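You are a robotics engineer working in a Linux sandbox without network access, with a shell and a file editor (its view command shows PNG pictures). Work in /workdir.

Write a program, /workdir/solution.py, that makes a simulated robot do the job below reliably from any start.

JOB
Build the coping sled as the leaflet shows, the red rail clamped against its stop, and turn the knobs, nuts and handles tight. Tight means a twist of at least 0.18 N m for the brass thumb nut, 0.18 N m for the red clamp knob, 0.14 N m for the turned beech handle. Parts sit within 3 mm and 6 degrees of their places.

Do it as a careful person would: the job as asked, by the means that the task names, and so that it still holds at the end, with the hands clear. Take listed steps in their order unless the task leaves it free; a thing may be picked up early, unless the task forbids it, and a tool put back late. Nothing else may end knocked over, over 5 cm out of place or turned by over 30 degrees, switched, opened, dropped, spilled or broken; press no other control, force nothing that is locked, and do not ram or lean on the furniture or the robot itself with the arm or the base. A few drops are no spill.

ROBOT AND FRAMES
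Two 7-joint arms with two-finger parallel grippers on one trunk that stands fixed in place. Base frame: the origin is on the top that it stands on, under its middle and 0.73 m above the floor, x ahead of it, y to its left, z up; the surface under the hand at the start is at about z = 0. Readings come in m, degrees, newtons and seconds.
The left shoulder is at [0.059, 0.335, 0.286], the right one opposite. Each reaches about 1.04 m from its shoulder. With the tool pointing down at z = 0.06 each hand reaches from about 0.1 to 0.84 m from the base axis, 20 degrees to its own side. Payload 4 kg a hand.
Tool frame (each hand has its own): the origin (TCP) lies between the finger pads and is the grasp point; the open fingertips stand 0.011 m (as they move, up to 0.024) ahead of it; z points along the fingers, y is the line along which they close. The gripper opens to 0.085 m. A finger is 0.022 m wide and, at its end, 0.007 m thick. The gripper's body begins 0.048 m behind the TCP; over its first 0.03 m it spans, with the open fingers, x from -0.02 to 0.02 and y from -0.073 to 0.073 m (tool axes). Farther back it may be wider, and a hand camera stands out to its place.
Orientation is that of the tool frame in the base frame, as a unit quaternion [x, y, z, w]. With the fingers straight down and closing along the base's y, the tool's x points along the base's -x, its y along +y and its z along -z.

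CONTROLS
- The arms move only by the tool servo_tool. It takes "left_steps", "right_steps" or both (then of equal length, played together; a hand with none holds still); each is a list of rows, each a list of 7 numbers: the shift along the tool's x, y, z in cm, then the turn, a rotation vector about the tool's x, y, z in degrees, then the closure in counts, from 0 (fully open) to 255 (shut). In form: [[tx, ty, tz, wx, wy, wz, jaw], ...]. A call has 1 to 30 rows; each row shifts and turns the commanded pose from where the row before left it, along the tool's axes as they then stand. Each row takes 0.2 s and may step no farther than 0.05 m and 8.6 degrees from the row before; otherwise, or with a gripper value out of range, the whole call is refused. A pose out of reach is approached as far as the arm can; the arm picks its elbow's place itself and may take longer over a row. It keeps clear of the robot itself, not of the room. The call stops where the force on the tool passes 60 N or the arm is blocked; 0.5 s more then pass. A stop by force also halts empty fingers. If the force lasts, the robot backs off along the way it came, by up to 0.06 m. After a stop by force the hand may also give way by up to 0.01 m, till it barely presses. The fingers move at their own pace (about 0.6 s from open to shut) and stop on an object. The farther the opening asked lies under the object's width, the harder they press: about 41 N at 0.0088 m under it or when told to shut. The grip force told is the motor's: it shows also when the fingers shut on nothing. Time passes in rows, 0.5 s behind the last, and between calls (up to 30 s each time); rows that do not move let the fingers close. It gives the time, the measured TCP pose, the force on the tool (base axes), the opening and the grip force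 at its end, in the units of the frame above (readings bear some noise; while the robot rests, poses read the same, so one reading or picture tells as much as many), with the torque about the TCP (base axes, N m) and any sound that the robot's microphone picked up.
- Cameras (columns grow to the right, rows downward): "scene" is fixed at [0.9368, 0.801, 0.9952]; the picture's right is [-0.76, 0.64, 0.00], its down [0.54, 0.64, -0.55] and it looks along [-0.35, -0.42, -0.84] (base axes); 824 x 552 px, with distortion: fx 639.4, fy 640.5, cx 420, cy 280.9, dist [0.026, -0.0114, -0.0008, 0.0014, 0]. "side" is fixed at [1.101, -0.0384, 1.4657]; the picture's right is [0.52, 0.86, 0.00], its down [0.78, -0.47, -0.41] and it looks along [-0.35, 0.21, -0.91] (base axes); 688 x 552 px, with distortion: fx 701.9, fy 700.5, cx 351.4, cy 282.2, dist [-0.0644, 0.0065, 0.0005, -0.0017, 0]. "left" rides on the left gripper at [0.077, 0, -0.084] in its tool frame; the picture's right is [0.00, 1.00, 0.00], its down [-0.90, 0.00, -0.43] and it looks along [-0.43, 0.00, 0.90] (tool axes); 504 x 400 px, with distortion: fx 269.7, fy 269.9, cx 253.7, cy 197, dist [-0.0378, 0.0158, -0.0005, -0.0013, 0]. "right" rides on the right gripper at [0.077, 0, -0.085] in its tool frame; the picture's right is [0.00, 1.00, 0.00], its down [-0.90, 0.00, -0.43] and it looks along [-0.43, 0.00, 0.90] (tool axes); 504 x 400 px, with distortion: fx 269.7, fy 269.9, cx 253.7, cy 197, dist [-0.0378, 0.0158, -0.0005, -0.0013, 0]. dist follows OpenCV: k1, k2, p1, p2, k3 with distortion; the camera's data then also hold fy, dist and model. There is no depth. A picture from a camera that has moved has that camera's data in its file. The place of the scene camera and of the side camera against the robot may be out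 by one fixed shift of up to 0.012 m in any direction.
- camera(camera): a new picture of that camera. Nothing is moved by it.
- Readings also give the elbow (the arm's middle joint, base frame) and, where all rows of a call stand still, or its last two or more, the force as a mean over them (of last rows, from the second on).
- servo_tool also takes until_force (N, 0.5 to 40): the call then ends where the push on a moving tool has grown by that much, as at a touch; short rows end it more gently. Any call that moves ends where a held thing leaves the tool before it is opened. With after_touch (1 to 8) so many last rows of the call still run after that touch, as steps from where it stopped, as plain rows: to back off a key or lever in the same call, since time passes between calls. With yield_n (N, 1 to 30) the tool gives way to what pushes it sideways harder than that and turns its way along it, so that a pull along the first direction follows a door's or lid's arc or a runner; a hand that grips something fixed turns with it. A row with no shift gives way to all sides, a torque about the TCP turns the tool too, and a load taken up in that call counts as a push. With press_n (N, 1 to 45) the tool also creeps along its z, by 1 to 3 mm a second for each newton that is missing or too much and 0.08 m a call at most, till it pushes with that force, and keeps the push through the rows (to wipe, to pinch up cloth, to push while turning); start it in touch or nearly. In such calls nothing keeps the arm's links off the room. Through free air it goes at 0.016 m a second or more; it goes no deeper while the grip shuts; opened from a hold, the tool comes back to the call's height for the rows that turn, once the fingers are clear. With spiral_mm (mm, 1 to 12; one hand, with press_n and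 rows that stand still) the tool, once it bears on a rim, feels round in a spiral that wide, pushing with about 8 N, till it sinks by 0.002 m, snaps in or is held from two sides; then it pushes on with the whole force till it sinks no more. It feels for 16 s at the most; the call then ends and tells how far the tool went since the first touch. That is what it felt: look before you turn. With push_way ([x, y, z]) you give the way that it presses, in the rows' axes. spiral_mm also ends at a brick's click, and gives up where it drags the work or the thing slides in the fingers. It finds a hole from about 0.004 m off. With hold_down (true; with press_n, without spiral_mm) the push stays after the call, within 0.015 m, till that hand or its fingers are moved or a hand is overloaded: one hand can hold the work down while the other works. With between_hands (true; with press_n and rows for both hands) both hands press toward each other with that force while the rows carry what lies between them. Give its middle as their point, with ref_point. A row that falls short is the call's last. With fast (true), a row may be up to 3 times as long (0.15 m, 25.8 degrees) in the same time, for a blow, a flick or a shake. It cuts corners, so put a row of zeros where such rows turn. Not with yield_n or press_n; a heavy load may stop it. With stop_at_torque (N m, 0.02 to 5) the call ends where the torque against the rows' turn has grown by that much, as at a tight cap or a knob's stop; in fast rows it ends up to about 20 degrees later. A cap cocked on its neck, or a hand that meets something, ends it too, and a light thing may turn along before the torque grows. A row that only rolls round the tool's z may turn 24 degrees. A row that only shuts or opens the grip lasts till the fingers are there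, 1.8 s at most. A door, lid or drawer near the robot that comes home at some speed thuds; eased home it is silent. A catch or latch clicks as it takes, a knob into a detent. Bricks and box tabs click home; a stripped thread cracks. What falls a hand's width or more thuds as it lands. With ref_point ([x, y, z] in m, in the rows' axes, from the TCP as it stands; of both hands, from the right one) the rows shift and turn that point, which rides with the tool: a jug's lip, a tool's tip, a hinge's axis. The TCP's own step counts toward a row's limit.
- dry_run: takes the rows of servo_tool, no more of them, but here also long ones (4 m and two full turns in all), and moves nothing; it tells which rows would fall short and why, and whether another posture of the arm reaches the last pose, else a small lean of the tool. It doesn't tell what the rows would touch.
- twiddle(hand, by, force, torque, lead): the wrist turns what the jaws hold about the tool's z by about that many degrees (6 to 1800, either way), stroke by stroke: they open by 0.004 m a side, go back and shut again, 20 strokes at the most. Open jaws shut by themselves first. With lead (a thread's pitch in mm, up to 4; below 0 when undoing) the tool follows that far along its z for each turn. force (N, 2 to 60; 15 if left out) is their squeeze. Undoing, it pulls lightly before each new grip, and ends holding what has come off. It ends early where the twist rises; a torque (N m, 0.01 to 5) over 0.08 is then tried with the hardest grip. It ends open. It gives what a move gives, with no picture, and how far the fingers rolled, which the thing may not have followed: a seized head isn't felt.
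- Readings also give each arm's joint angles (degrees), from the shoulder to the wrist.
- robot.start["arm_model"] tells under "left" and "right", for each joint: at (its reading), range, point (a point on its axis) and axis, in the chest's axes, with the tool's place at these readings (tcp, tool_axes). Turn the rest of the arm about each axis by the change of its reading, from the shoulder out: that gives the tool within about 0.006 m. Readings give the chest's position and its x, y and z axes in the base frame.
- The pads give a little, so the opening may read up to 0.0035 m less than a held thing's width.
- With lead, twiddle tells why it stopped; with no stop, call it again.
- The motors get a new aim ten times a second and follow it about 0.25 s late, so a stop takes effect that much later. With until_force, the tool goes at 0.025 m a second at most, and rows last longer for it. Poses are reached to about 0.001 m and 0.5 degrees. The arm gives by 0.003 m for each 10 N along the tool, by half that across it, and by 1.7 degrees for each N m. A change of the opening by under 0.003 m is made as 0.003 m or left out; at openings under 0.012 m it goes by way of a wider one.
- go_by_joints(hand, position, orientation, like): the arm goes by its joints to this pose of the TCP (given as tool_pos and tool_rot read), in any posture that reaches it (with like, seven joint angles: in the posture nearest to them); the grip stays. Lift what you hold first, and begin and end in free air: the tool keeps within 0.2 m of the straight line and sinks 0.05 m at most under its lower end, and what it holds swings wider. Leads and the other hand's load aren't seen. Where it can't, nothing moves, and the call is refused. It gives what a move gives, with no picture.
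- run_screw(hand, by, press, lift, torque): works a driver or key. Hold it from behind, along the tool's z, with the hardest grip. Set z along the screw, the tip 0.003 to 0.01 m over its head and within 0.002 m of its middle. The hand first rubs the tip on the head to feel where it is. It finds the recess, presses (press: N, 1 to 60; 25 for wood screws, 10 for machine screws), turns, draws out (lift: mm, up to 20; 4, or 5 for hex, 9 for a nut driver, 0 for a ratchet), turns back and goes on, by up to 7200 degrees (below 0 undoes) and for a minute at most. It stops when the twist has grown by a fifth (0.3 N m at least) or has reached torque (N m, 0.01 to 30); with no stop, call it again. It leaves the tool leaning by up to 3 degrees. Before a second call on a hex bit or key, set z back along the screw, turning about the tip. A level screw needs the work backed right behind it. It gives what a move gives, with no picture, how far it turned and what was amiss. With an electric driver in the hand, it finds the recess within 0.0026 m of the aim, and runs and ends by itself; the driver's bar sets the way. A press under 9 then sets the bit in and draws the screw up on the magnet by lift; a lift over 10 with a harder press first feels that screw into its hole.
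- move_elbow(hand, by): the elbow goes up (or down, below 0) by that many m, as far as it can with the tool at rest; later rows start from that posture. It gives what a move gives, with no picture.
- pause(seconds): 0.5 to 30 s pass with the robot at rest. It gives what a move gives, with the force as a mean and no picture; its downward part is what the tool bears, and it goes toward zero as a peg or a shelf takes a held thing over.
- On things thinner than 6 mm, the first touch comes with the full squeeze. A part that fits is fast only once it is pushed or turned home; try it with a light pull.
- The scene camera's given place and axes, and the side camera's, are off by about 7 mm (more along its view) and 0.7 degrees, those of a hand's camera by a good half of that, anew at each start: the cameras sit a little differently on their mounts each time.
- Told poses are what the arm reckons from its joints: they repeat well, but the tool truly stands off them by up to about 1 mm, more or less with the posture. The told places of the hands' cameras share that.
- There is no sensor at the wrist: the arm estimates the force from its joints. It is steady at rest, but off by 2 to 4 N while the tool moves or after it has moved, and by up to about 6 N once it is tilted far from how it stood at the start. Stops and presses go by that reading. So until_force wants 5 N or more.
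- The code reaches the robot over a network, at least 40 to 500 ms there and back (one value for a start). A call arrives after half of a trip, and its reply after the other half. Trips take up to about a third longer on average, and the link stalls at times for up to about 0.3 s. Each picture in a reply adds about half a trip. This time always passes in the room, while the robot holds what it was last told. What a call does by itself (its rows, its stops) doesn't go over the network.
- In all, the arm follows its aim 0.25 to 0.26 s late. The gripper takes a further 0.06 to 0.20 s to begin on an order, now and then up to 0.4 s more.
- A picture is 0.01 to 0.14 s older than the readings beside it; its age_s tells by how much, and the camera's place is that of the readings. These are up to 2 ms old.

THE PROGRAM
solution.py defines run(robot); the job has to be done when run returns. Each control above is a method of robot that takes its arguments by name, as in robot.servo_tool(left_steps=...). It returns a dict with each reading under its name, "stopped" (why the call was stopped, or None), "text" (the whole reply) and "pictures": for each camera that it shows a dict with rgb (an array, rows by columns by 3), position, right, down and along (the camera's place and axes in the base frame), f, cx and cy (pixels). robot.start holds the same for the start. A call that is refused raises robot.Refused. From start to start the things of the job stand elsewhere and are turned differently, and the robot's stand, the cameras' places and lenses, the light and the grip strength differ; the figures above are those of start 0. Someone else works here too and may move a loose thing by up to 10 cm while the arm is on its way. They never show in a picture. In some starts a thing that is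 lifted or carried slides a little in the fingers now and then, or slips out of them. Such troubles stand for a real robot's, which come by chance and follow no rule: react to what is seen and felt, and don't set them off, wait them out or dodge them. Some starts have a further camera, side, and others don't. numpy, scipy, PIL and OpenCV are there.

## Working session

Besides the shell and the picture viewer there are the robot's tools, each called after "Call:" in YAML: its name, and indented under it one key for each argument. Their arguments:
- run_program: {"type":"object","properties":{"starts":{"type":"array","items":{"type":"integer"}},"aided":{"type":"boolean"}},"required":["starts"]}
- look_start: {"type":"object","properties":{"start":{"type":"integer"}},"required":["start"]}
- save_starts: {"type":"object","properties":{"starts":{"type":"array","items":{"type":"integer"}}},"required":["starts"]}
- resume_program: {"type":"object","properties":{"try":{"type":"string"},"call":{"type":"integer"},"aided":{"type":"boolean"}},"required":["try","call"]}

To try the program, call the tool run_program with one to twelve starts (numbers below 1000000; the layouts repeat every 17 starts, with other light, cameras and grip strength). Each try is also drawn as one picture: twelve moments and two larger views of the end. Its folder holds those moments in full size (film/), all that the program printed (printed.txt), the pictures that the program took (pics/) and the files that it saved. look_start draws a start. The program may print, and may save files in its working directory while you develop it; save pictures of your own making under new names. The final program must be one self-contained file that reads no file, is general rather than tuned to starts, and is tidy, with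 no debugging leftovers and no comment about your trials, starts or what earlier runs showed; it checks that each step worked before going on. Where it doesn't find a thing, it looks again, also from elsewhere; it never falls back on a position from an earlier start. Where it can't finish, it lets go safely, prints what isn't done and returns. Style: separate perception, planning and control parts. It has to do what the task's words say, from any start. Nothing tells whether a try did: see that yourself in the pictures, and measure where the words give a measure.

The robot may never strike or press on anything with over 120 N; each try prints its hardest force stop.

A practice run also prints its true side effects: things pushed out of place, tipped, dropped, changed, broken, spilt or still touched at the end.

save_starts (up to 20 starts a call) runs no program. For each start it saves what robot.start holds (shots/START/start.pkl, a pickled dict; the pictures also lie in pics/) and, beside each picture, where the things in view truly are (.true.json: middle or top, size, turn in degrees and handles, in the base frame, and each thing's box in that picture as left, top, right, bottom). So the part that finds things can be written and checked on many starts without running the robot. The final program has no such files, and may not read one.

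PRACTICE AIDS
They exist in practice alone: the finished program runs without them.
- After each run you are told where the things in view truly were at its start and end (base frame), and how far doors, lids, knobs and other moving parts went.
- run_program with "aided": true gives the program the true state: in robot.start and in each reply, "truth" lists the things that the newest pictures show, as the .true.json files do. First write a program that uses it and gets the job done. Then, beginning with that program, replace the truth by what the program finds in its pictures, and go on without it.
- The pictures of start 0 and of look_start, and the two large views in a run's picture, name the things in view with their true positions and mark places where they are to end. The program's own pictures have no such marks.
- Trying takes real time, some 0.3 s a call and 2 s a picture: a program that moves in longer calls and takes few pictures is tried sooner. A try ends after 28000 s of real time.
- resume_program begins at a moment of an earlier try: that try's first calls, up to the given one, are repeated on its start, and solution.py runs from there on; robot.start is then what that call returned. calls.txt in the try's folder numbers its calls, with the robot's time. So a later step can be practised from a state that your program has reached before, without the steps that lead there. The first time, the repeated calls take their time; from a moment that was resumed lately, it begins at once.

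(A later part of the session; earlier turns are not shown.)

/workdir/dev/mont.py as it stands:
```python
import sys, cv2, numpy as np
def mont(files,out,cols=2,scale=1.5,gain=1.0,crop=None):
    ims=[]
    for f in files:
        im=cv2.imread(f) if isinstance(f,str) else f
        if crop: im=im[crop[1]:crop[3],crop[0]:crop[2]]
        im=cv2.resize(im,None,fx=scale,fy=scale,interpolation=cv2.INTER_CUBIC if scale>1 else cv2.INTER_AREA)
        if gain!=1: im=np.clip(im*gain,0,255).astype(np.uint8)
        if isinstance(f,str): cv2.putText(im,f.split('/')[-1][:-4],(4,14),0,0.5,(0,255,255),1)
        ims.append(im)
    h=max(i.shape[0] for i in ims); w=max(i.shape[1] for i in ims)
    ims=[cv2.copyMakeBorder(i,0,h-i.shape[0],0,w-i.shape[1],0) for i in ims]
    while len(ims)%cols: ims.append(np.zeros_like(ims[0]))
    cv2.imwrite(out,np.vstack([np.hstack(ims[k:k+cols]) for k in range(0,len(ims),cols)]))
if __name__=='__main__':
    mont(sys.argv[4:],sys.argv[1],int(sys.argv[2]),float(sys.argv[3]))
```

Call:
run_program:
  starts: [0,1,2,3,4,5]

```text
start 0: the program ran to its end; ended at 45 s after 32 calls; force stops 0; side effects: none; picture: runs/004_start0/film.png
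truly, at the start (base frame, m): sled base middle [0.565, 0.226, 0.037], turned 176.0 degrees; amber visor middle [0.563, -0.251, 0.023], turned -174.0 degrees; red trial rail middle [0.491, -0.182, 0.02], turned 96.0 degrees; pine backer block middle [0.64, -0.154, 0.02], turned -88.0 degrees; clamp bar middle [0.514, 0.393, 0.015], turned 16.0 degrees; walnut fence block middle [0.656, -0.012, 0.014], turned 167.0 degrees; yellow locking peg middle [0.451, -0.077, 0.032], turned -86.0 degrees; black collar middle [0.687, 0.384, 0.014], turned 89.0 degrees; visor pillar middle [0.424, 0.548, 0.029], turned -170.0 degrees; nylon washer middle [0.688, 0.444, 0.02], turned 89.0 degrees; walnut fence block middle [0.541, -0.088, 0.015], turned 96.0 degrees; yellow locking peg middle [0.55, -0.041, 0.031], turned 175.0 degrees; black collar middle [0.426, 0.392, 0.014], turned 80.0 degrees; visor pillar middle [0.707, 0.629, 0.008], turned 1.0 degrees; nylon washer middle [0.628, 0.445, 0.02], turned 89.0 degrees; brass thumb nut middle [0.627, 0.482, 0.017], turned -5.0 degrees
truly, at the end (base frame, m): sled base middle [0.565, 0.226, 0.037], turned 176.0 degrees; amber visor middle [0.563, -0.251, 0.023], turned -174.0 degrees; red trial rail middle [0.491, -0.182, 0.02], turned 96.0 degrees; pine backer block middle [0.64, -0.154, 0.02], turned -88.0 degrees; clamp bar middle [0.514, 0.393, 0.015], turned 16.0 degrees; walnut fence block middle [0.656, -0.012, 0.014], turned 167.0 degrees; yellow locking peg middle [0.451, -0.077, 0.032], turned -86.0 degrees; black collar middle [0.687, 0.384, 0.014], turned 89.0 degrees; visor pillar middle [0.424, 0.548, 0.029], turned -170.0 degrees; nylon washer middle [0.688, 0.444, 0.02], turned 89.0 degrees; walnut fence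 block middle [0.541, -0.088, 0.015], turned 96.0 degrees; yellow locking peg middle [0.55, -0.041, 0.031], turned 175.0 degrees; black collar middle [0.426, 0.392, 0.014], turned 80.0 degrees; visor pillar middle [0.707, 0.629, 0.008], turned 1.0 degrees; nylon washer middle [0.628, 0.445, 0.02], turned 89.0 degrees; brass thumb nut middle [0.627, 0.482, 0.017], turned -5.0 degrees
t 81 5186

start 1: the program ran to its end; ended at 47 s after 31 calls; force stops 0; side effects: none; picture: runs/004_start1/film.png
truly, at the start (base frame, m): sled base middle [0.51, 0.187, 0.037], turned 91.0 degrees; amber visor middle [0.542, -0.235, 0.023], turned 179.0 degrees; red trial rail middle [0.479, -0.156, 0.02], turned 89.0 degrees; pine backer block middle [0.661, -0.169, 0.02], turned -78.0 degrees; clamp bar middle [0.465, 0.387, 0.015], turned -180.0 degrees; walnut fence block middle [0.685, -0.089, 0.015], turned -66.0 degrees; yellow locking peg middle [0.386, -0.11, 0.012], turned -88.0 degrees; black collar middle [0.711, 0.566, 0.011], turned -89.0 degrees; visor pillar middle [0.594, 0.397, 0.029], turned -33.0 degrees; nylon washer middle [0.67, 0.45, 0.02], turned 90.0 degrees; walnut fence block middle [0.557, -0.034, 0.015], turned -1.0 degrees; yellow locking peg middle [0.481, -0.055, 0.031], turned 98.0 degrees; black collar middle [0.502, 0.549, 0.014], turned -169.0 degrees; visor pillar middle [0.552, 0.395, 0.029], turned -64.0 degrees; nylon washer middle [0.61, 0.45, 0.02], turned 90.0 degrees; brass thumb nut middle [0.715, 0.477, 0.01], turned -169.0 degrees
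truly, at the end (base frame, m): sled base middle [0.51, 0.187, 0.037], turned 91.0 degrees; amber visor middle [0.542, -0.235, 0.023], turned 179.0 degrees; red trial rail middle [0.479, -0.156, 0.02], turned 89.0 degrees; pine backer block middle [0.661, -0.169, 0.02], turned -78.0 degrees; clamp bar middle [0.465, 0.387, 0.015], turned -180.0 degrees; walnut fence block middle [0.685, -0.089, 0.015], turned -66.0 degrees; yellow locking peg middle [0.386, -0.11, 0.012], turned -88.0 degrees; black collar middle [0.711, 0.566, 0.011], turned -89.0 degrees; visor pillar middle [0.594, 0.397, 0.029], turned -33.0 degrees; nylon washer middle [0.67, 0.45, 0.02], turned 90.0 degrees; walnut fence block middle [0.557, -0.034, 0.015], turned -1.0 degrees; yellow locking peg middle [0.481, -0.055, 0.031], turned 98.0 degrees; black collar middle [0.502, 0.549, 0.014], turned -169.0 degrees; visor pillar middle [0.552, 0.395, 0.029], turned -64.0 degrees; nylon washer middle [0.61, 0.45, 0.02], turned 90.0 degrees; brass thumb nut middle [0.715, 0.477, 0.01], turned -169.0 degrees
t 75 5234

start 2: the program ran to its end; ended at 44 s after 32 calls; force stops 0; side effects: none; picture: runs/004_start2/film.png
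truly, at the start (base frame, m): sled base middle [0.547, 0.17, 0.037], turned 172.0 degrees; amber visor middle [0.547, -0.238, 0.023], turned 177.0 degrees; red trial rail middle [0.487, -0.158, 0.02], turned 87.0 degrees; pine backer block middle [0.693, -0.137, 0.02], turned 116.0 degrees; clamp bar middle [0.443, 0.365, 0.015], turned 5.0 degrees; walnut fence block middle [0.689, -0.043, 0.015], turned -4.0 degrees; yellow locking peg middle [0.486, -0.084, 0.031], turned -34.0 degrees; black collar middle [0.6, 0.375, 0.014], turned -48.0 degrees; visor pillar middle [0.558, 0.411, 0.029], turned -172.0 degrees; nylon washer middle [0.663, 0.455, 0.02], turned 92.0 degrees; walnut fence block middle [0.409, -0.046, 0.015], turned 172.0 degrees; yellow locking peg middle [0.601, -0.119, 0.031], turned 91.0 degrees; black collar middle [0.715, 0.451, 0.005], turned 3.0 degrees; visor pillar middle [0.554, 0.521, 0.029], turned -107.0 degrees; nylon washer middle [0.603, 0.453, 0.02], turned 92.0 degrees; brass thumb nut middle [0.661, 0.515, 0.017], turned 92.0 degrees
truly, at the end (base frame, m): sled base middle [0.547, 0.17, 0.037], turned 172.0 degrees; amber visor middle [0.547, -0.238, 0.023], turned 177.0 degrees; red trial rail middle [0.487, -0.158, 0.02], turned 87.0 degrees; pine backer block middle [0.693, -0.137, 0.02], turned 116.0 degrees; clamp bar middle [0.443, 0.365, 0.015], turned 5.0 degrees; walnut fence block middle [0.689, -0.043, 0.015], turned -4.0 degrees; yellow locking peg middle [0.486, -0.084, 0.031], turned -34.0 degrees; black collar middle [0.6, 0.375, 0.014], turned -48.0 degrees; visor pillar middle [0.558, 0.411, 0.029], turned -172.0 degrees; nylon washer middle [0.663, 0.455, 0.02], turned 92.0 degrees; walnut fence block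 middle [0.409, -0.046, 0.015], turned 172.0 degrees; yellow locking peg middle [0.601, -0.119, 0.031], turned 91.0 degrees; black collar middle [0.715, 0.451, 0.005], turned 3.0 degrees; visor pillar middle [0.554, 0.521, 0.029], turned -107.0 degrees; nylon washer middle [0.603, 0.453, 0.02], turned 92.0 degrees; brass thumb nut middle [0.661, 0.515, 0.017], turned 92.0 degrees
t 81 5190

start 3: the program ran to its end; ended at 56 s after 32 calls; force stops 0; side effects: none; picture: runs/004_start3/film.png
truly, at the start (base frame, m): sled base middle [0.57, 0.19, 0.037], turned -16.0 degrees; amber visor middle [0.571, -0.243, 0.023], turned -178.0 degrees; red trial rail middle [0.503, -0.169, 0.02], turned 92.0 degrees; pine backer block middle [0.667, -0.162, 0.02], turned 92.0 degrees; clamp bar middle [0.451, 0.379, 0.015], turned -179.0 degrees; walnut fence block middle [0.677, -0.01, 0.012], turned -86.0 degrees; yellow locking peg middle [0.402, -0.065, 0.022], turned -174.0 degrees; black collar middle [0.496, 0.451, 0.014], turned -49.0 degrees; visor pillar middle [0.409, 0.417, 0.029], turned 136.0 degrees; nylon washer middle [0.656, 0.444, 0.02], turned 91.0 degrees; walnut fence block middle [0.545, -0.054, 0.015], turned -160.0 degrees; yellow locking peg middle [0.593, 0.064, 0.007], turned -178.0 degrees; black collar middle [0.555, 0.415, 0.014], turned 172.0 degrees; visor pillar middle [0.447, 0.42, 0.029], turned -31.0 degrees; nylon washer middle [0.596, 0.444, 0.02], turned 91.0 degrees; brass thumb nut middle [0.663, 0.49, 0.017], turned 135.0 degrees
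truly, at the end (base frame, m): sled base middle [0.57, 0.19, 0.037], turned -16.0 degrees; amber visor middle [0.571, -0.243, 0.023], turned -178.0 degrees; red trial rail middle [0.503, -0.169, 0.02], turned 92.0 degrees; pine backer block middle [0.667, -0.162, 0.02], turned 92.0 degrees; clamp bar middle [0.451, 0.379, 0.015], turned -179.0 degrees; walnut fence block middle [0.677, -0.01, 0.012], turned -86.0 degrees; yellow locking peg middle [0.402, -0.065, 0.022], turned -174.0 degrees; black collar middle [0.496, 0.451, 0.014], turned -49.0 degrees; visor pillar middle [0.409, 0.417, 0.029], turned 136.0 degrees; nylon washer middle [0.656, 0.444, 0.02], turned 91.0 degrees; walnut fence block middle [0.545, -0.054, 0.015], turned -160.0 degrees; yellow locking peg middle [0.593, 0.064, 0.007], turned -178.0 degrees; black collar middle [0.555, 0.415, 0.014], turned 172.0 degrees; visor pillar middle [0.447, 0.42, 0.029], turned -31.0 degrees; nylon washer middle [0.596, 0.444, 0.02], turned 91.0 degrees; brass thumb nut middle [0.663, 0.49, 0.017], turned 135.0 degrees
t 93 5188

start 4: the program ran to its end; ended at 44 s after 32 calls; force stops 0; side effects: none; picture: runs/004_start4/film.png
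truly, at the start (base frame, m): sled base middle [0.49, 0.174, 0.037], turned 93.0 degrees; amber visor middle [0.546, -0.215, 0.023], turned 180.0 degrees; red trial rail middle [0.481, -0.138, 0.02], turned 90.0 degrees; pine backer block middle [0.656, -0.158, 0.02], turned -89.0 degrees; clamp bar middle [0.464, 0.411, 0.015], turned -167.0 degrees; walnut fence block middle [0.692, -0.084, 0.015], turned 70.0 degrees; yellow locking peg middle [0.479, -0.062, 0.031], turned -8.0 degrees; black collar middle [0.548, 0.519, 0.014], turned -97.0 degrees; visor pillar middle [0.416, 0.509, 0.029], turned 30.0 degrees; nylon washer middle [0.677, 0.48, 0.02], turned 86.0 degrees; walnut fence block middle [0.542, -0.05, 0.015], turned 90.0 degrees; yellow locking peg middle [0.683, 0.003, 0.031], turned -165.0 degrees; black collar middle [0.575, 0.423, 0.014], turned -129.0 degrees; visor pillar middle [0.417, 0.559, 0.029], turned 145.0 degrees; nylon washer middle [0.617, 0.484, 0.02], turned 86.0 degrees; brass thumb nut middle [0.697, 0.54, 0.017], turned 69.0 degrees
truly, at the end (base frame, m): sled base middle [0.49, 0.174, 0.037], turned 93.0 degrees; amber visor middle [0.546, -0.215, 0.023], turned 180.0 degrees; red trial rail middle [0.481, -0.138, 0.02], turned 90.0 degrees; pine backer block middle [0.656, -0.158, 0.02], turned -89.0 degrees; clamp bar middle [0.464, 0.411, 0.015], turned -167.0 degrees; walnut fence block middle [0.692, -0.084, 0.015], turned 70.0 degrees; yellow locking peg middle [0.479, -0.062, 0.031], turned -8.0 degrees; black collar middle [0.548, 0.519, 0.014], turned -97.0 degrees; visor pillar middle [0.416, 0.509, 0.029], turned 30.0 degrees; nylon washer middle [0.677, 0.48, 0.02], turned 86.0 degrees; walnut fence block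 middle [0.542, -0.05, 0.015], turned 90.0 degrees; yellow locking peg middle [0.683, 0.003, 0.031], turned -165.0 degrees; black collar middle [0.575, 0.423, 0.014], turned -129.0 degrees; visor pillar middle [0.417, 0.559, 0.029], turned 145.0 degrees; nylon washer middle [0.617, 0.484, 0.02], turned 86.0 degrees; brass thumb nut middle [0.697, 0.54, 0.017], turned 69.0 degrees
t 71 5231

start 5: the program ran to its end; ended at 41 s after 32 calls; force stops 0; side effects: none; picture: runs/004_start5/film.png
truly, at the start (base frame, m): sled base middle [0.565, 0.161, 0.037], turned 176.0 degrees; amber visor middle [0.56, -0.219, 0.023], turned -174.0 degrees; red trial rail middle [0.488, -0.149, 0.02], turned 96.0 degrees; pine backer block middle [0.652, -0.133, 0.02], turned 96.0 degrees; clamp bar middle [0.464, 0.403, 0.015], turned -85.0 degrees; walnut fence block middle [0.507, 0.005, 0.013], turned -84.0 degrees; yellow locking peg middle [0.531, -0.042, 0.031], turned 51.0 degrees; black collar middle [0.538, 0.523, 0.014], turned 110.0 degrees; visor pillar middle [0.525, 0.358, 0.029], turned -31.0 degrees; nylon washer middle [0.688, 0.452, 0.02], turned 93.0 degrees; walnut fence block middle [0.661, -0.002, 0.015], turned 171.0 degrees; yellow locking peg middle [0.458, -0.075, 0.031], turned -175.0 degrees; black collar middle [0.455, 0.548, 0.014], turned -63.0 degrees; visor pillar middle [0.651, 0.399, 0.029], turned 178.0 degrees; nylon washer middle [0.628, 0.449, 0.02], turned 93.0 degrees; brass thumb nut middle [0.685, 0.512, 0.017], turned 93.0 degrees
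truly, at the end (base frame, m): sled base middle [0.565, 0.161, 0.037], turned 176.0 degrees; amber visor middle [0.56, -0.219, 0.023], turned -174.0 degrees; red trial rail middle [0.488, -0.149, 0.02], turned 96.0 degrees; pine backer block middle [0.652, -0.133, 0.02], turned 96.0 degrees; clamp bar middle [0.464, 0.403, 0.015], turned -85.0 degrees; walnut fence block middle [0.507, 0.005, 0.013], turned -84.0 degrees; yellow locking peg middle [0.531, -0.042, 0.031], turned 51.0 degrees; black collar middle [0.538, 0.523, 0.014], turned 110.0 degrees; visor pillar middle [0.525, 0.358, 0.029], turned -31.0 degrees; nylon washer middle [0.688, 0.452, 0.02], turned 93.0 degrees; walnut fence block middle [0.661, -0.002, 0.015], turned 171.0 degrees; yellow locking peg middle [0.458, -0.075, 0.031], turned -175.0 degrees; black collar middle [0.455, 0.548, 0.014], turned -63.0 degrees; visor pillar middle [0.651, 0.399, 0.029], turned 178.0 degrees; nylon washer middle [0.628, 0.449, 0.02], turned 93.0 degrees; brass thumb nut middle [0.685, 0.512, 0.017], turned 93.0 degrees
t 77 5186
```

```bash
ls /workdir/runs
```

```text
002_start0
003_start0
004_start0
004_start1
004_start2
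004_start3
004_start4
004_start5
```

Call:
run_program:
  starts: [6,7,8,9,10,11,12,13,14,15,16]

```text
start 6: the program ran to its end; ended at 47 s after 32 calls; force stops 0; side effects: none; picture: runs/005_start6/film.png
truly, at the start (base frame, m): sled base middle [0.543, 0.22, 0.037], turned 6.0 degrees; amber visor middle [0.549, -0.218, 0.023], turned 179.0 degrees; red trial rail middle [0.56, -0.121, 0.02], turned -108.0 degrees; pine backer block middle [0.692, -0.13, 0.02], turned 171.0 degrees; clamp bar middle [0.465, 0.387, 0.015], turned 180.0 degrees; walnut fence block middle [0.645, -0.027, 0.015], turned -62.0 degrees; yellow locking peg middle [0.461, 0.031, 0.007], turned 7.0 degrees; black collar middle [0.715, 0.402, 0.005], turned 59.0 degrees; visor pillar middle [0.497, 0.554, 0.029], turned 104.0 degrees; nylon washer middle [0.67, 0.45, 0.02], turned 90.0 degrees; walnut fence block middle [0.544, -0.018, 0.015], turned 144.0 degrees; yellow locking peg middle [0.481, -0.046, 0.031], turned -46.0 degrees; black collar middle [0.482, 0.518, 0.014], turned 13.0 degrees; visor pillar middle [0.731, 0.346, 0.008], turned 62.0 degrees; nylon washer middle [0.61, 0.45, 0.02], turned 90.0 degrees; brass thumb nut middle [0.715, 0.521, 0.011], turned 38.0 degrees
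truly, at the end (base frame, m): sled base middle [0.543, 0.22, 0.037], turned 6.0 degrees; amber visor middle [0.549, -0.218, 0.023], turned 179.0 degrees; red trial rail middle [0.56, -0.121, 0.02], turned -108.0 degrees; pine backer block middle [0.692, -0.13, 0.02], turned 171.0 degrees; clamp bar middle [0.465, 0.387, 0.015], turned 180.0 degrees; walnut fence block middle [0.645, -0.027, 0.015], turned -62.0 degrees; yellow locking peg middle [0.461, 0.031, 0.007], turned 7.0 degrees; black collar middle [0.715, 0.402, 0.005], turned 59.0 degrees; visor pillar middle [0.497, 0.554, 0.029], turned 104.0 degrees; nylon washer middle [0.67, 0.45, 0.02], turned 90.0 degrees; walnut fence block middle [0.544, -0.018, 0.015], turned 144.0 degrees; yellow locking peg middle [0.481, -0.046, 0.031], turned -46.0 degrees; black collar middle [0.482, 0.518, 0.014], turned 13.0 degrees; visor pillar middle [0.731, 0.346, 0.008], turned 62.0 degrees; nylon washer middle [0.61, 0.45, 0.02], turned 90.0 degrees; brass thumb nut middle [0.715, 0.521, 0.011], turned 38.0 degrees
t 79 5372

start 7: the program ran to its end; ended at 48 s after 31 calls; force stops 0; side effects: none; picture: runs/005_start7/film.png
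truly, at the start (base frame, m): sled base middle [0.545, 0.179, 0.037], turned 89.0 degrees; amber visor middle [0.556, -0.227, 0.023], turned -180.0 degrees; red trial rail middle [0.49, -0.15, 0.02], turned 90.0 degrees; pine backer block middle [0.698, -0.141, 0.02], turned 86.0 degrees; clamp bar middle [0.465, 0.387, 0.015], turned 180.0 degrees; walnut fence block middle [0.631, -0.06, 0.015], turned 24.0 degrees; yellow locking peg middle [0.406, -0.095, 0.031], turned -127.0 degrees; black collar middle [0.554, 0.427, 0.014], turned -142.0 degrees; visor pillar middle [0.399, 0.619, 0.02], turned 129.0 degrees; nylon washer middle [0.67, 0.45, 0.02], turned 90.0 degrees; walnut fence block middle [0.522, -0.028, 0.015], turned -54.0 degrees; yellow locking peg middle [0.624, -0.127, 0.031], turned 60.0 degrees; black collar middle [0.602, 0.559, 0.014], turned -65.0 degrees; visor pillar middle [0.431, 0.553, 0.029], turned 171.0 degrees; nylon washer middle [0.61, 0.45, 0.02], turned 90.0 degrees; brass thumb nut middle [0.695, 0.536, 0.017], turned -124.0 degrees
truly, at the end (base frame, m): sled base middle [0.545, 0.179, 0.037], turned 89.0 degrees; amber visor middle [0.556, -0.227, 0.023], turned -180.0 degrees; red trial rail middle [0.49, -0.15, 0.02], turned 90.0 degrees; pine backer block middle [0.698, -0.141, 0.02], turned 86.0 degrees; clamp bar middle [0.465, 0.387, 0.015], turned 180.0 degrees; walnut fence block middle [0.631, -0.06, 0.015], turned 24.0 degrees; yellow locking peg middle [0.406, -0.095, 0.031], turned -127.0 degrees; black collar middle [0.554, 0.427, 0.014], turned -142.0 degrees; visor pillar middle [0.399, 0.619, 0.02], turned 129.0 degrees; nylon washer middle [0.67, 0.45, 0.02], turned 90.0 degrees; walnut fence block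 middle [0.522, -0.028, 0.015], turned -54.0 degrees; yellow locking peg middle [0.624, -0.127, 0.031], turned 60.0 degrees; black collar middle [0.602, 0.559, 0.014], turned -65.0 degrees; visor pillar middle [0.431, 0.553, 0.029], turned 171.0 degrees; nylon washer middle [0.61, 0.45, 0.02], turned 90.0 degrees; brass thumb nut middle [0.695, 0.536, 0.017], turned -124.0 degrees
t 74 5414

start 8: the program ran to its end; ended at 43 s after 32 calls; force stops 0; side effects: none; picture: runs/005_start8/film.png
truly, at the start (base frame, m): sled base middle [0.489, 0.186, 0.037], turned 90.0 degrees; amber visor middle [0.58, -0.26, 0.023], turned -173.0 degrees; red trial rail middle [0.506, -0.191, 0.02], turned 97.0 degrees; pine backer block middle [0.646, -0.17, 0.02], turned 52.0 degrees; clamp bar middle [0.465, 0.387, 0.015], turned 180.0 degrees; walnut fence block middle [0.664, -0.083, 0.015], turned 97.0 degrees; yellow locking peg middle [0.707, -0.017, 0.022], turned -140.0 degrees; black collar middle [0.67, 0.39, 0.014], turned 90.0 degrees; visor pillar middle [0.474, 0.489, 0.029], turned 141.0 degrees; nylon washer middle [0.67, 0.45, 0.02], turned 90.0 degrees; walnut fence block middle [0.527, -0.071, 0.015], turned 177.0 degrees; yellow locking peg middle [0.659, -0.022, 0.022], turned -69.0 degrees; black collar middle [0.611, 0.354, 0.01], turned 144.0 degrees; visor pillar middle [0.533, 0.517, 0.029], turned 128.0 degrees; nylon washer middle [0.61, 0.45, 0.02], turned 90.0 degrees; brass thumb nut middle [0.715, 0.452, 0.009], turned -62.0 degrees
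truly, at the end (base frame, m): sled base middle [0.489, 0.186, 0.037], turned 90.0 degrees; amber visor middle [0.58, -0.26, 0.023], turned -173.0 degrees; red trial rail middle [0.506, -0.191, 0.02], turned 97.0 degrees; pine backer block middle [0.646, -0.17, 0.02], turned 52.0 degrees; clamp bar middle [0.465, 0.387, 0.015], turned 180.0 degrees; walnut fence block middle [0.664, -0.083, 0.015], turned 97.0 degrees; yellow locking peg middle [0.707, -0.017, 0.022], turned -140.0 degrees; black collar middle [0.67, 0.39, 0.014], turned 90.0 degrees; visor pillar middle [0.474, 0.489, 0.029], turned 141.0 degrees; nylon washer middle [0.67, 0.45, 0.02], turned 90.0 degrees; walnut fence block middle [0.527, -0.071, 0.015], turned 177.0 degrees; yellow locking peg middle [0.659, -0.022, 0.022], turned -69.0 degrees; black collar middle [0.611, 0.354, 0.01], turned 144.0 degrees; visor pillar middle [0.533, 0.517, 0.029], turned 128.0 degrees; nylon washer middle [0.61, 0.45, 0.02], turned 90.0 degrees; brass thumb nut middle [0.715, 0.452, 0.009], turned -62.0 degrees
t 75 5369

start 9: the program ran to its end; ended at 45 s after 32 calls; force stops 0; side effects: none; picture: runs/005_start9/film.png
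truly, at the start (base frame, m): sled base middle [0.521, 0.17, 0.037], turned -80.0 degrees; amber visor middle [0.554, -0.236, 0.023], turned -176.0 degrees; red trial rail middle [0.483, -0.164, 0.02], turned 94.0 degrees; pine backer block middle [0.648, -0.152, 0.02], turned 94.0 degrees; clamp bar middle [0.477, 0.413, 0.015], turned 44.0 degrees; walnut fence block middle [0.705, -0.038, 0.012], turned 11.0 degrees; yellow locking peg middle [0.554, -0.116, 0.031], turned 109.0 degrees; black collar middle [0.381, 0.437, 0.009], turned -91.0 degrees; visor pillar middle [0.491, 0.613, 0.029], turned 1.0 degrees; nylon washer middle [0.668, 0.456, 0.02], turned 89.0 degrees; walnut fence block middle [0.611, -0.061, 0.015], turned 41.0 degrees; yellow locking peg middle [0.428, -0.077, 0.031], turned 179.0 degrees; black collar middle [0.561, 0.362, 0.01], turned -166.0 degrees; visor pillar middle [0.493, 0.566, 0.029], turned -53.0 degrees; nylon washer middle [0.608, 0.457, 0.02], turned 89.0 degrees; brass thumb nut middle [0.719, 0.51, 0.014], turned 88.0 degrees
truly, at the end (base frame, m): sled base middle [0.521, 0.17, 0.037], turned -80.0 degrees; amber visor middle [0.554, -0.236, 0.023], turned -176.0 degrees; red trial rail middle [0.483, -0.164, 0.02], turned 94.0 degrees; pine backer block middle [0.648, -0.152, 0.02], turned 94.0 degrees; clamp bar middle [0.477, 0.413, 0.015], turned 44.0 degrees; walnut fence block middle [0.705, -0.038, 0.012], turned 11.0 degrees; yellow locking peg middle [0.554, -0.116, 0.031], turned 109.0 degrees; black collar middle [0.381, 0.437, 0.009], turned -91.0 degrees; visor pillar middle [0.491, 0.613, 0.029], turned 1.0 degrees; nylon washer middle [0.668, 0.456, 0.02], turned 89.0 degrees; walnut fence block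 middle [0.611, -0.061, 0.015], turned 41.0 degrees; yellow locking peg middle [0.428, -0.077, 0.031], turned 179.0 degrees; black collar middle [0.561, 0.362, 0.01], turned -166.0 degrees; visor pillar middle [0.493, 0.566, 0.029], turned -53.0 degrees; nylon washer middle [0.608, 0.457, 0.02], turned 89.0 degrees; brass thumb nut middle [0.719, 0.51, 0.014], turned 88.0 degrees
t 73 5372

start 10: the program ran to its end; ended at 43 s after 32 calls; force stops 0; side effects: none; picture: runs/005_start10/film.png
truly, at the start (base frame, m): sled base middle [0.566, 0.166, 0.037], turned -93.0 degrees; amber visor middle [0.556, -0.238, 0.023], turned 180.0 degrees; red trial rail middle [0.491, -0.16, 0.02], turned 90.0 degrees; pine backer block middle [0.661, -0.139, 0.02], turned 110.0 degrees; clamp bar middle [0.559, 0.378, 0.015], turned 36.0 degrees; walnut fence block middle [0.662, -0.074, 0.015], turned 90.0 degrees; yellow locking peg middle [0.361, -0.106, 0.007], turned 104.0 degrees; black collar middle [0.631, 0.538, 0.014], turned 10.0 degrees; visor pillar middle [0.387, 0.497, 0.02], turned -63.0 degrees; nylon washer middle [0.692, 0.457, 0.02], turned 91.0 degrees; walnut fence block middle [0.513, -0.064, 0.015], turned 31.0 degrees; yellow locking peg middle [0.457, 0.07, 0.007], turned -8.0 degrees; black collar middle [0.654, 0.369, 0.014], turned 40.0 degrees; visor pillar middle [0.431, 0.427, 0.029], turned -154.0 degrees; nylon washer middle [0.632, 0.456, 0.02], turned 91.0 degrees; brass thumb nut middle [0.595, 0.454, 0.017], turned -1.0 degrees
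truly, at the end (base frame, m): sled base middle [0.566, 0.166, 0.037], turned -93.0 degrees; amber visor middle [0.556, -0.238, 0.023], turned 180.0 degrees; red trial rail middle [0.491, -0.16, 0.02], turned 90.0 degrees; pine backer block middle [0.661, -0.139, 0.02], turned 110.0 degrees; clamp bar middle [0.559, 0.378, 0.015], turned 36.0 degrees; walnut fence block middle [0.662, -0.074, 0.015], turned 90.0 degrees; yellow locking peg middle [0.361, -0.106, 0.007], turned 104.0 degrees; black collar middle [0.631, 0.538, 0.014], turned 10.0 degrees; visor pillar middle [0.387, 0.497, 0.02], turned -63.0 degrees; nylon washer middle [0.692, 0.457, 0.02], turned 91.0 degrees; walnut fence block middle [0.513, -0.064, 0.015], turned 31.0 degrees; yellow locking peg middle [0.457, 0.07, 0.007], turned -8.0 degrees; black collar middle [0.654, 0.369, 0.014], turned 40.0 degrees; visor pillar middle [0.431, 0.427, 0.029], turned -154.0 degrees; nylon washer middle [0.632, 0.456, 0.02], turned 91.0 degrees; brass thumb nut middle [0.595, 0.454, 0.017], turned -1.0 degrees
t 70 5411

start 11: the program ran to its end; ended at 56 s after 32 calls; force stops 0; side effects: none; picture: runs/005_start11/film.png
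truly, at the start (base frame, m): sled base middle [0.584, 0.182, 0.037], turned 107.0 degrees; amber visor middle [0.575, -0.249, 0.023], turned -169.0 degrees; red trial rail middle [0.497, -0.186, 0.02], turned 101.0 degrees; pine backer block middle [0.659, -0.154, 0.02], turned 101.0 degrees; clamp bar middle [0.414, 0.442, 0.015], turned -109.0 degrees; walnut fence block middle [0.697, -0.052, 0.015], turned 74.0 degrees; yellow locking peg middle [0.477, -0.115, 0.031], turned 92.0 degrees; black collar middle [0.507, 0.415, 0.014], turned -23.0 degrees; visor pillar middle [0.734, 0.536, 0.008], turned 91.0 degrees; nylon washer middle [0.673, 0.484, 0.02], turned 90.0 degrees; walnut fence block middle [0.557, -0.09, 0.015], turned -94.0 degrees; yellow locking peg middle [0.471, -0.062, 0.031], turned 84.0 degrees; black collar middle [0.586, 0.427, 0.014], turned -103.0 degrees; visor pillar middle [0.602, 0.532, 0.029], turned -21.0 degrees; nylon washer middle [0.613, 0.483, 0.02], turned 90.0 degrees; brass thumb nut middle [0.673, 0.544, 0.017], turned 90.0 degrees
truly, at the end (base frame, m): sled base middle [0.584, 0.182, 0.037], turned 107.0 degrees; amber visor middle [0.575, -0.249, 0.023], turned -169.0 degrees; red trial rail middle [0.497, -0.186, 0.02], turned 101.0 degrees; pine backer block middle [0.659, -0.154, 0.02], turned 101.0 degrees; clamp bar middle [0.414, 0.442, 0.015], turned -109.0 degrees; walnut fence block middle [0.697, -0.052, 0.015], turned 74.0 degrees; yellow locking peg middle [0.477, -0.115, 0.031], turned 92.0 degrees; black collar middle [0.507, 0.415, 0.014], turned -23.0 degrees; visor pillar middle [0.734, 0.536, 0.008], turned 91.0 degrees; nylon washer middle [0.673, 0.484, 0.02], turned 90.0 degrees; walnut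 fence block middle [0.557, -0.09, 0.015], turned -94.0 degrees; yellow locking peg middle [0.471, -0.062, 0.031], turned 84.0 degrees; black collar middle [0.586, 0.427, 0.014], turned -103.0 degrees; visor pillar middle [0.602, 0.532, 0.029], turned -21.0 degrees; nylon washer middle [0.613, 0.483, 0.02], turned 90.0 degrees; brass thumb nut middle [0.673, 0.544, 0.017], turned 90.0 degrees
t 75 5451

start 12: the program ran to its end; ended at 40 s after 32 calls; force stops 0; side effects: none; picture: runs/005_start12/film.png
truly, at the start (base frame, m): sled base middle [0.557, 0.162, 0.037], turned 21.0 degrees; amber visor middle [0.571, -0.245, 0.023], turned -172.0 degrees; red trial rail middle [0.496, -0.178, 0.02], turned 98.0 degrees; pine backer block middle [0.617, -0.156, 0.02], turned -164.0 degrees; clamp bar middle [0.465, 0.387, 0.015], turned 180.0 degrees; walnut fence block middle [0.694, -0.078, 0.015], turned -87.0 degrees; yellow locking peg middle [0.386, -0.091, 0.022], turned -40.0 degrees; black collar middle [0.678, 0.351, 0.009], turned 11.0 degrees; visor pillar middle [0.567, 0.55, 0.029], turned -42.0 degrees; nylon washer middle [0.67, 0.45, 0.02], turned 90.0 degrees; walnut fence block middle [0.553, -0.069, 0.015], turned 174.0 degrees; yellow locking peg middle [0.487, -0.043, 0.031], turned -147.0 degrees; black collar middle [0.72, 0.583, 0.009], turned -91.0 degrees; visor pillar middle [0.546, 0.381, 0.029], turned 180.0 degrees; nylon washer middle [0.61, 0.45, 0.02], turned 90.0 degrees; brass thumb nut middle [0.67, 0.51, 0.017], turned 90.0 degrees
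truly, at the end (base frame, m): sled base middle [0.557, 0.162, 0.037], turned 21.0 degrees; amber visor middle [0.571, -0.245, 0.023], turned -172.0 degrees; red trial rail middle [0.496, -0.178, 0.02], turned 98.0 degrees; pine backer block middle [0.617, -0.156, 0.02], turned -164.0 degrees; clamp bar middle [0.465, 0.387, 0.015], turned 180.0 degrees; walnut fence block middle [0.694, -0.078, 0.015], turned -87.0 degrees; yellow locking peg middle [0.386, -0.091, 0.022], turned -40.0 degrees; black collar middle [0.678, 0.351, 0.009], turned 11.0 degrees; visor pillar middle [0.567, 0.55, 0.029], turned -42.0 degrees; nylon washer middle [0.67, 0.45, 0.02], turned 90.0 degrees; walnut fence block middle [0.553, -0.069, 0.015], turned 174.0 degrees; yellow locking peg middle [0.487, -0.043, 0.031], turned -147.0 degrees; black collar middle [0.72, 0.583, 0.009], turned -91.0 degrees; visor pillar middle [0.546, 0.381, 0.029], turned 180.0 degrees; nylon washer middle [0.61, 0.45, 0.02], turned 90.0 degrees; brass thumb nut middle [0.67, 0.51, 0.017], turned 90.0 degrees
t 70 5371

start 13: the program ran to its end; ended at 53 s after 32 calls; force stops 0; side effects: none; picture: runs/005_start13/film.png
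truly, at the start (base frame, m): sled base middle [0.586, 0.183, 0.037], turned -100.0 degrees; amber visor middle [0.536, -0.228, 0.023], turned 179.0 degrees; red trial rail middle [0.473, -0.149, 0.02], turned 89.0 degrees; pine backer block middle [0.659, -0.167, 0.02], turned -101.0 degrees; clamp bar middle [0.465, 0.387, 0.015], turned 180.0 degrees; walnut fence block middle [0.685, -0.087, 0.015], turned -81.0 degrees; yellow locking peg middle [0.512, -0.026, 0.031], turned -83.0 degrees; black collar middle [0.447, 0.444, 0.014], turned -73.0 degrees; visor pillar middle [0.396, 0.488, 0.029], turned 36.0 degrees; nylon washer middle [0.67, 0.45, 0.02], turned 90.0 degrees; walnut fence block middle [0.585, -0.048, 0.015], turned 109.0 degrees; yellow locking peg middle [0.456, -0.009, 0.031], turned -177.0 degrees; black collar middle [0.606, 0.549, 0.014], turned -76.0 degrees; visor pillar middle [0.691, 0.408, 0.029], turned -127.0 degrees; nylon washer middle [0.61, 0.45, 0.02], turned 90.0 degrees; brass thumb nut middle [0.714, 0.455, 0.01], turned 133.0 degrees
truly, at the end (base frame, m): sled base middle [0.586, 0.183, 0.037], turned -100.0 degrees; amber visor middle [0.536, -0.228, 0.023], turned 179.0 degrees; red trial rail middle [0.473, -0.149, 0.02], turned 89.0 degrees; pine backer block middle [0.659, -0.167, 0.02], turned -101.0 degrees; clamp bar middle [0.465, 0.387, 0.015], turned 180.0 degrees; walnut fence block middle [0.685, -0.087, 0.015], turned -81.0 degrees; yellow locking peg middle [0.512, -0.026, 0.031], turned -83.0 degrees; black collar middle [0.447, 0.444, 0.014], turned -73.0 degrees; visor pillar middle [0.396, 0.488, 0.029], turned 36.0 degrees; nylon washer middle [0.67, 0.45, 0.02], turned 90.0 degrees; walnut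 fence block middle [0.585, -0.048, 0.015], turned 109.0 degrees; yellow locking peg middle [0.456, -0.009, 0.031], turned -177.0 degrees; black collar middle [0.606, 0.549, 0.014], turned -76.0 degrees; visor pillar middle [0.691, 0.408, 0.029], turned -127.0 degrees; nylon washer middle [0.61, 0.45, 0.02], turned 90.0 degrees; brass thumb nut middle [0.714, 0.455, 0.01], turned 133.0 degrees
t 74 5454

start 14: the program ran to its end; ended at 56 s after 32 calls; force stops 0; side effects: none; picture: runs/005_start14/film.png
truly, at the start (base frame, m): sled base middle [0.544, 0.162, 0.037], turned 177.0 degrees; amber visor middle [0.553, -0.25, 0.023], turned -177.0 degrees; red trial rail middle [0.507, -0.184, 0.02], turned -90.0 degrees; pine backer block middle [0.679, -0.155, 0.02], turned 16.0 degrees; clamp bar middle [0.498, 0.362, 0.015], turned 15.0 degrees; walnut fence block middle [0.684, -0.058, 0.015], turned 28.0 degrees; yellow locking peg middle [0.496, -0.027, 0.022], turned -154.0 degrees; black collar middle [0.487, 0.484, 0.014], turned 156.0 degrees; visor pillar middle [0.643, 0.378, 0.029], turned -161.0 degrees; nylon washer middle [0.674, 0.439, 0.02], turned 92.0 degrees; walnut fence block middle [0.51, -0.093, 0.015], turned 126.0 degrees; yellow locking peg middle [0.581, 0.017, 0.022], turned -180.0 degrees; black collar middle [0.432, 0.419, 0.014], turned 100.0 degrees; visor pillar middle [0.708, 0.378, 0.029], turned 101.0 degrees; nylon washer middle [0.614, 0.437, 0.02], turned 92.0 degrees; brass thumb nut middle [0.648, 0.483, 0.017], turned -51.0 degrees
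truly, at the end (base frame, m): sled base middle [0.544, 0.162, 0.037], turned 177.0 degrees; amber visor middle [0.553, -0.25, 0.023], turned -177.0 degrees; red trial rail middle [0.507, -0.184, 0.02], turned -90.0 degrees; pine backer block middle [0.679, -0.155, 0.02], turned 16.0 degrees; clamp bar middle [0.498, 0.362, 0.015], turned 15.0 degrees; walnut fence block middle [0.684, -0.058, 0.015], turned 28.0 degrees; yellow locking peg middle [0.496, -0.027, 0.022], turned -154.0 degrees; black collar middle [0.487, 0.484, 0.014], turned 156.0 degrees; visor pillar middle [0.643, 0.378, 0.029], turned -161.0 degrees; nylon washer middle [0.674, 0.439, 0.02], turned 92.0 degrees; walnut fence block middle [0.51, -0.093, 0.015], turned 126.0 degrees; yellow locking peg middle [0.581, 0.017, 0.022], turned -180.0 degrees; black collar middle [0.432, 0.419, 0.014], turned 100.0 degrees; visor pillar middle [0.708, 0.378, 0.029], turned 101.0 degrees; nylon washer middle [0.614, 0.437, 0.02], turned 92.0 degrees; brass thumb nut middle [0.648, 0.483, 0.017], turned -51.0 degrees
t 82 5408

start 15: the program ran to its end; ended at 41 s after 32 calls; force stops 0; side effects: none; picture: runs/005_start15/film.png
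truly, at the start (base frame, m): sled base middle [0.568, 0.202, 0.037], turned 165.0 degrees; amber visor middle [0.553, -0.257, 0.023], turned -178.0 degrees; red trial rail middle [0.486, -0.182, 0.02], turned 92.0 degrees; pine backer block middle [0.65, -0.176, 0.02], turned 92.0 degrees; clamp bar middle [0.453, 0.399, 0.015], turned 178.0 degrees; walnut fence block middle [0.678, -0.08, 0.015], turned -20.0 degrees; yellow locking peg middle [0.389, 0.044, 0.007], turned 12.0 degrees; black collar middle [0.557, 0.377, 0.014], turned 8.0 degrees; visor pillar middle [0.492, 0.516, 0.029], turned -23.0 degrees; nylon washer middle [0.66, 0.453, 0.02], turned 88.0 degrees; walnut fence block middle [0.51, -0.1, 0.015], turned -116.0 degrees; yellow locking peg middle [0.58, -0.064, 0.031], turned 165.0 degrees; black collar middle [0.536, 0.524, 0.014], turned -5.0 degrees; visor pillar middle [0.36, 0.498, 0.008], turned -92.0 degrees; nylon washer middle [0.6, 0.455, 0.02], turned 88.0 degrees; brass thumb nut middle [0.663, 0.513, 0.017], turned 88.0 degrees
truly, at the end (base frame, m): sled base middle [0.568, 0.202, 0.037], turned 165.0 degrees; amber visor middle [0.553, -0.257, 0.023], turned -178.0 degrees; red trial rail middle [0.486, -0.182, 0.02], turned 92.0 degrees; pine backer block middle [0.65, -0.176, 0.02], turned 92.0 degrees; clamp bar middle [0.453, 0.399, 0.015], turned 178.0 degrees; walnut fence block middle [0.678, -0.08, 0.015], turned -20.0 degrees; yellow locking peg middle [0.389, 0.044, 0.007], turned 12.0 degrees; black collar middle [0.557, 0.377, 0.014], turned 8.0 degrees; visor pillar middle [0.492, 0.516, 0.029], turned -23.0 degrees; nylon washer middle [0.66, 0.453, 0.02], turned 88.0 degrees; walnut fence block middle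 [0.51, -0.1, 0.015], turned -116.0 degrees; yellow locking peg middle [0.58, -0.064, 0.031], turned 165.0 degrees; black collar middle [0.536, 0.524, 0.014], turned -5.0 degrees; visor pillar middle [0.36, 0.498, 0.008], turned -92.0 degrees; nylon washer middle [0.6, 0.455, 0.02], turned 88.0 degrees; brass thumb nut middle [0.663, 0.513, 0.017], turned 88.0 degrees
t 62 5453

start 16: the program ran to its end; ended at 41 s after 32 calls; force stops 0; side effects: none; picture: runs/005_start16/film.png
truly, at the start (base frame, m): sled base middle [0.529, 0.221, 0.037], turned 87.0 degrees; amber visor middle [0.537, -0.175, 0.023], turned 179.0 degrees; red trial rail middle [0.474, -0.097, 0.02], turned 89.0 degrees; pine backer block middle [0.671, -0.107, 0.02], turned 100.0 degrees; clamp bar middle [0.523, 0.422, 0.015], turned 158.0 degrees; walnut fence block middle [0.7, 0.039, 0.014], turned -31.0 degrees; yellow locking peg middle [0.4, -0.038, 0.031], turned 89.0 degrees; black collar middle [0.51, 0.518, 0.014], turned 107.0 degrees; visor pillar middle [0.404, 0.69, 0.008], turned 0.0 degrees; nylon washer middle [0.67, 0.5, 0.02], turned 90.0 degrees; walnut fence block middle [0.588, 0.002, 0.015], turned 43.0 degrees; yellow locking peg middle [0.495, 0.036, 0.031], turned -140.0 degrees; black collar middle [0.536, 0.58, 0.014], turned -55.0 degrees; visor pillar middle [0.424, 0.438, 0.029], turned -119.0 degrees; nylon washer middle [0.61, 0.5, 0.02], turned 90.0 degrees; brass thumb nut middle [0.674, 0.593, 0.017], turned -173.0 degrees
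truly, at the end (base frame, m): sled base middle [0.529, 0.221, 0.037], turned 87.0 degrees; amber visor middle [0.537, -0.175, 0.023], turned 179.0 degrees; red trial rail middle [0.474, -0.097, 0.02], turned 89.0 degrees; pine backer block middle [0.671, -0.107, 0.02], turned 100.0 degrees; clamp bar middle [0.523, 0.422, 0.015], turned 158.0 degrees; walnut fence block middle [0.7, 0.039, 0.014], turned -31.0 degrees; yellow locking peg middle [0.4, -0.038, 0.031], turned 89.0 degrees; black collar middle [0.51, 0.518, 0.014], turned 107.0 degrees; visor pillar middle [0.404, 0.69, 0.008], turned 0.0 degrees; nylon washer middle [0.67, 0.5, 0.02], turned 90.0 degrees; walnut fence block middle [0.588, 0.002, 0.015], turned 43.0 degrees; yellow locking peg middle [0.495, 0.036, 0.031], turned -140.0 degrees; black collar middle [0.536, 0.58, 0.014], turned -55.0 degrees; visor pillar middle [0.424, 0.438, 0.029], turned -119.0 degrees; nylon washer middle [0.61, 0.5, 0.02], turned 90.0 degrees; brass thumb nut middle [0.674, 0.593, 0.017], turned -173.0 degrees
t 66 5412
```

```bash
cd /workdir; mkdir -p data; for s in $(seq 0 16); do cp runs/00[45]_start$s/survey.pkl data/survey$s.pkl; done
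python3 - <<'E'
import pickle,numpy as np
for s in (1,2):
  for h,p,r in pickle.load(open(f'/workdir/data/survey{s}.pkl','rb'))[2:]:
    q=r['post']; print(h[0],r[h+'_tool_pos'],r[h+'_joint angles'],np.round(np.array(r[h+'_elbow'])-q['E'],2),round(q['d'],2),[round(q[k]) for k in('j5','j6','j7')])
E
```

```text
r [0.4696, -0.03, 0.2098] [16.8, 35.7, -33.3, 81.1, 20.1, 69.2, 37.7] [ 0.06 -0.07 -0.02] 0.56 [0, 67, -53]
r [0.6208, -0.0292, 0.2108] [18.3, 53.3, -29.4, 45.0, 23.0, 86.0, 51.4] [ 0.03 -0.05 -0.01] 0.68 [0, 84, -62]
r [0.6001, -0.1002, 0.2093] [17.0, 42.9, -12.4, 62.2, 8.5, 75.6, -28.2] [ 0.01 -0.03 -0.  ] 0.63 [0, 75, 23]
r [0.4591, -0.1203, 0.2105] [18.1, 25.4, -13.9, 93.4, 6.9, 62.2, -33.7] [ 0.02 -0.03 -0.  ] 0.51 [0, 62, 28]
r [0.4698, -0.1996, 0.2093] [23.7, 21.8, 8.7, 98.4, -3.8, 59.9, -103.9] [-0.    0.01 -0.  ] 0.49 [0, 60, 108]
r [0.6216, -0.2003, 0.2099] [16.8, 40.7, 8.0, 65.2, -5.4, 74.6, -99.2] [-0.    0.01 -0.  ] 0.62 [0, 74, 103]
l [0.4699, 0.6202, 0.2094] [-21.9, 31.5, 21.9, 83.9, -12.3, 67.1, -44.2] [ 0.03 -0.04 -0.  ] 0.55 [0, 66, -55]
l [0.6393, 0.62, 0.2103] [-20.1, 53.1, 20.6, 41.6, -16.2, 87.4, -56.5] [ 0.02 -0.03 -0.  ] 0.69 [0, 86, -64]
l [0.6608, 0.5196, 0.2104] [-16.4, 49.0, 2.9, 48.6, -2.0, 82.4, 18.7] [-0. -0. -0.] 0.67 [0, 82, 17]
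l [0.4795, 0.52, 0.209] [-23.1, 25.5, 2.3, 92.4, -1.3, 61.9, 26.0] [-0.  0.  0.] 0.51 [0, 62, 25]
l [0.4694, 0.4404, 0.2111] [-29.5, 22.7, -19.9, 98.4, 8.9, 60.3, 96.6] [-0.01  0.04 -0.  ] 0.48 [0, 60, 105]
l [0.64, 0.4411, 0.21] [-18.9, 44.2, -17.5, 60.5, 12.4, 77.0, 93.1] [-0.01  0.05 -0.01] 0.64 [0, 76, 100]
l [0.5494, 0.1493, 0.2095] [8.6, 35.0, -19.7, 78.2, 11.8, 69.0, 60.8] [ 0.02  0.05 -0.01] 0.57 [0, 68, 70]
l [0.6002, 0.1907, 0.211] [15.7, 37.8, 2.7, 70.3, -1.8, 71.8, -13.0] [ 0. -0. -0.] 0.6 [0, 72, -14]
l [0.5496, 0.2504, 0.2098] [24.8, 30.8, 24.9, 85.7, -13.5, 66.2, -87.4] [-0.01 -0.05 -0.  ] 0.55 [0, 65, -99]
r [0.4699, -0.0299, 0.2106] [27.3, 32.4, -14.7, 81.6, 8.7, 67.0, 46.9] [ 0.03 -0.03 -0.  ] 0.56 [0, 66, -54]
r [0.6203, -0.0317, 0.2097] [23.4, 51.0, -12.9, 45.8, 10.0, 84.2, 57.2] [ 0.02 -0.03 -0.  ] 0.68 [0, 84, -62]
r [0.599, -0.0986, 0.2101] [25.6, 41.9, 5.6, 62.8, -4.2, 75.3, -20.6] [-0.    0.01 -0.  ] 0.63 [0, 75, 23]
r [0.4603, -0.121, 0.21] [31.1, 24.6, 4.9, 93.7, -1.8, 62.0, -25.3] [-0.  0. -0.] 0.51 [0, 62, 28]
r [0.4695, -0.1999, 0.2097] [37.4, 23.1, 28.4, 98.7, -12.8, 61.4, -95.1] [-0.01  0.05 -0.  ] 0.49 [1, 60, 107]
r [0.6202, -0.2001, 0.2105] [26.2, 41.6, 26.7, 66.3, -17.6, 75.8, -91.3] [-0.01  0.06 -0.01] 0.62 [0, 74, 103]
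l [0.4702, 0.6202, 0.2108] [-26.5, 31.1, 14.4, 83.2, -8.0, 67.0, -47.8] [ 0.02 -0.02 -0.  ] 0.56 [0, 67, -54]
l [0.6399, 0.6198, 0.2099] [-21.9, 52.7, 14.3, 41.7, -10.9, 86.5, -58.9] [ 0.01 -0.02 -0.  ] 0.69 [0, 86, -64]
l [0.6595, 0.5202, 0.2106] [-19.0, 48.8, -3.4, 49.2, 2.7, 81.8, 16.6] [-0.    0.01 -0.  ] 0.67 [0, 82, 18]
l [0.4797, 0.5192, 0.2099] [-27.7, 25.7, -4.3, 92.1, 1.6, 62.1, 22.6] [-0.01  0.01 -0.  ] 0.52 [-1, 62, 24]
l [0.4701, 0.44, 0.2103] [-35.2, 24.4, -28.5, 97.8, 13.2, 61.4, 92.5] [-0.01  0.06 -0.01] 0.49 [0, 60, 105]
l [0.6408, 0.4409, 0.2094] [-22.0, 45.5, -24.8, 59.8, 17.5, 78.3, 90.1] [-0.01  0.06 -0.01] 0.64 [0, 77, 101]
l [0.5502, 0.1504, 0.2097] [5.3, 35.8, -26.0, 78.5, 16.4, 69.2, 57.0] [ 0.03  0.06 -0.01] 0.57 [0, 67, 69]
l [0.5994, 0.1889, 0.2096] [12.7, 38.2, -3.3, 70.1, 2.0, 71.9, -15.8] [ 0.    0.01 -0.  ] 0.6 [0, 72, -14]
l [0.5502, 0.2504, 0.2099] [20.9, 30.4, 19.0, 85.3, -10.6, 65.9, -89.8] [-0.01 -0.04 -0.  ] 0.55 [0, 65, -99]
```

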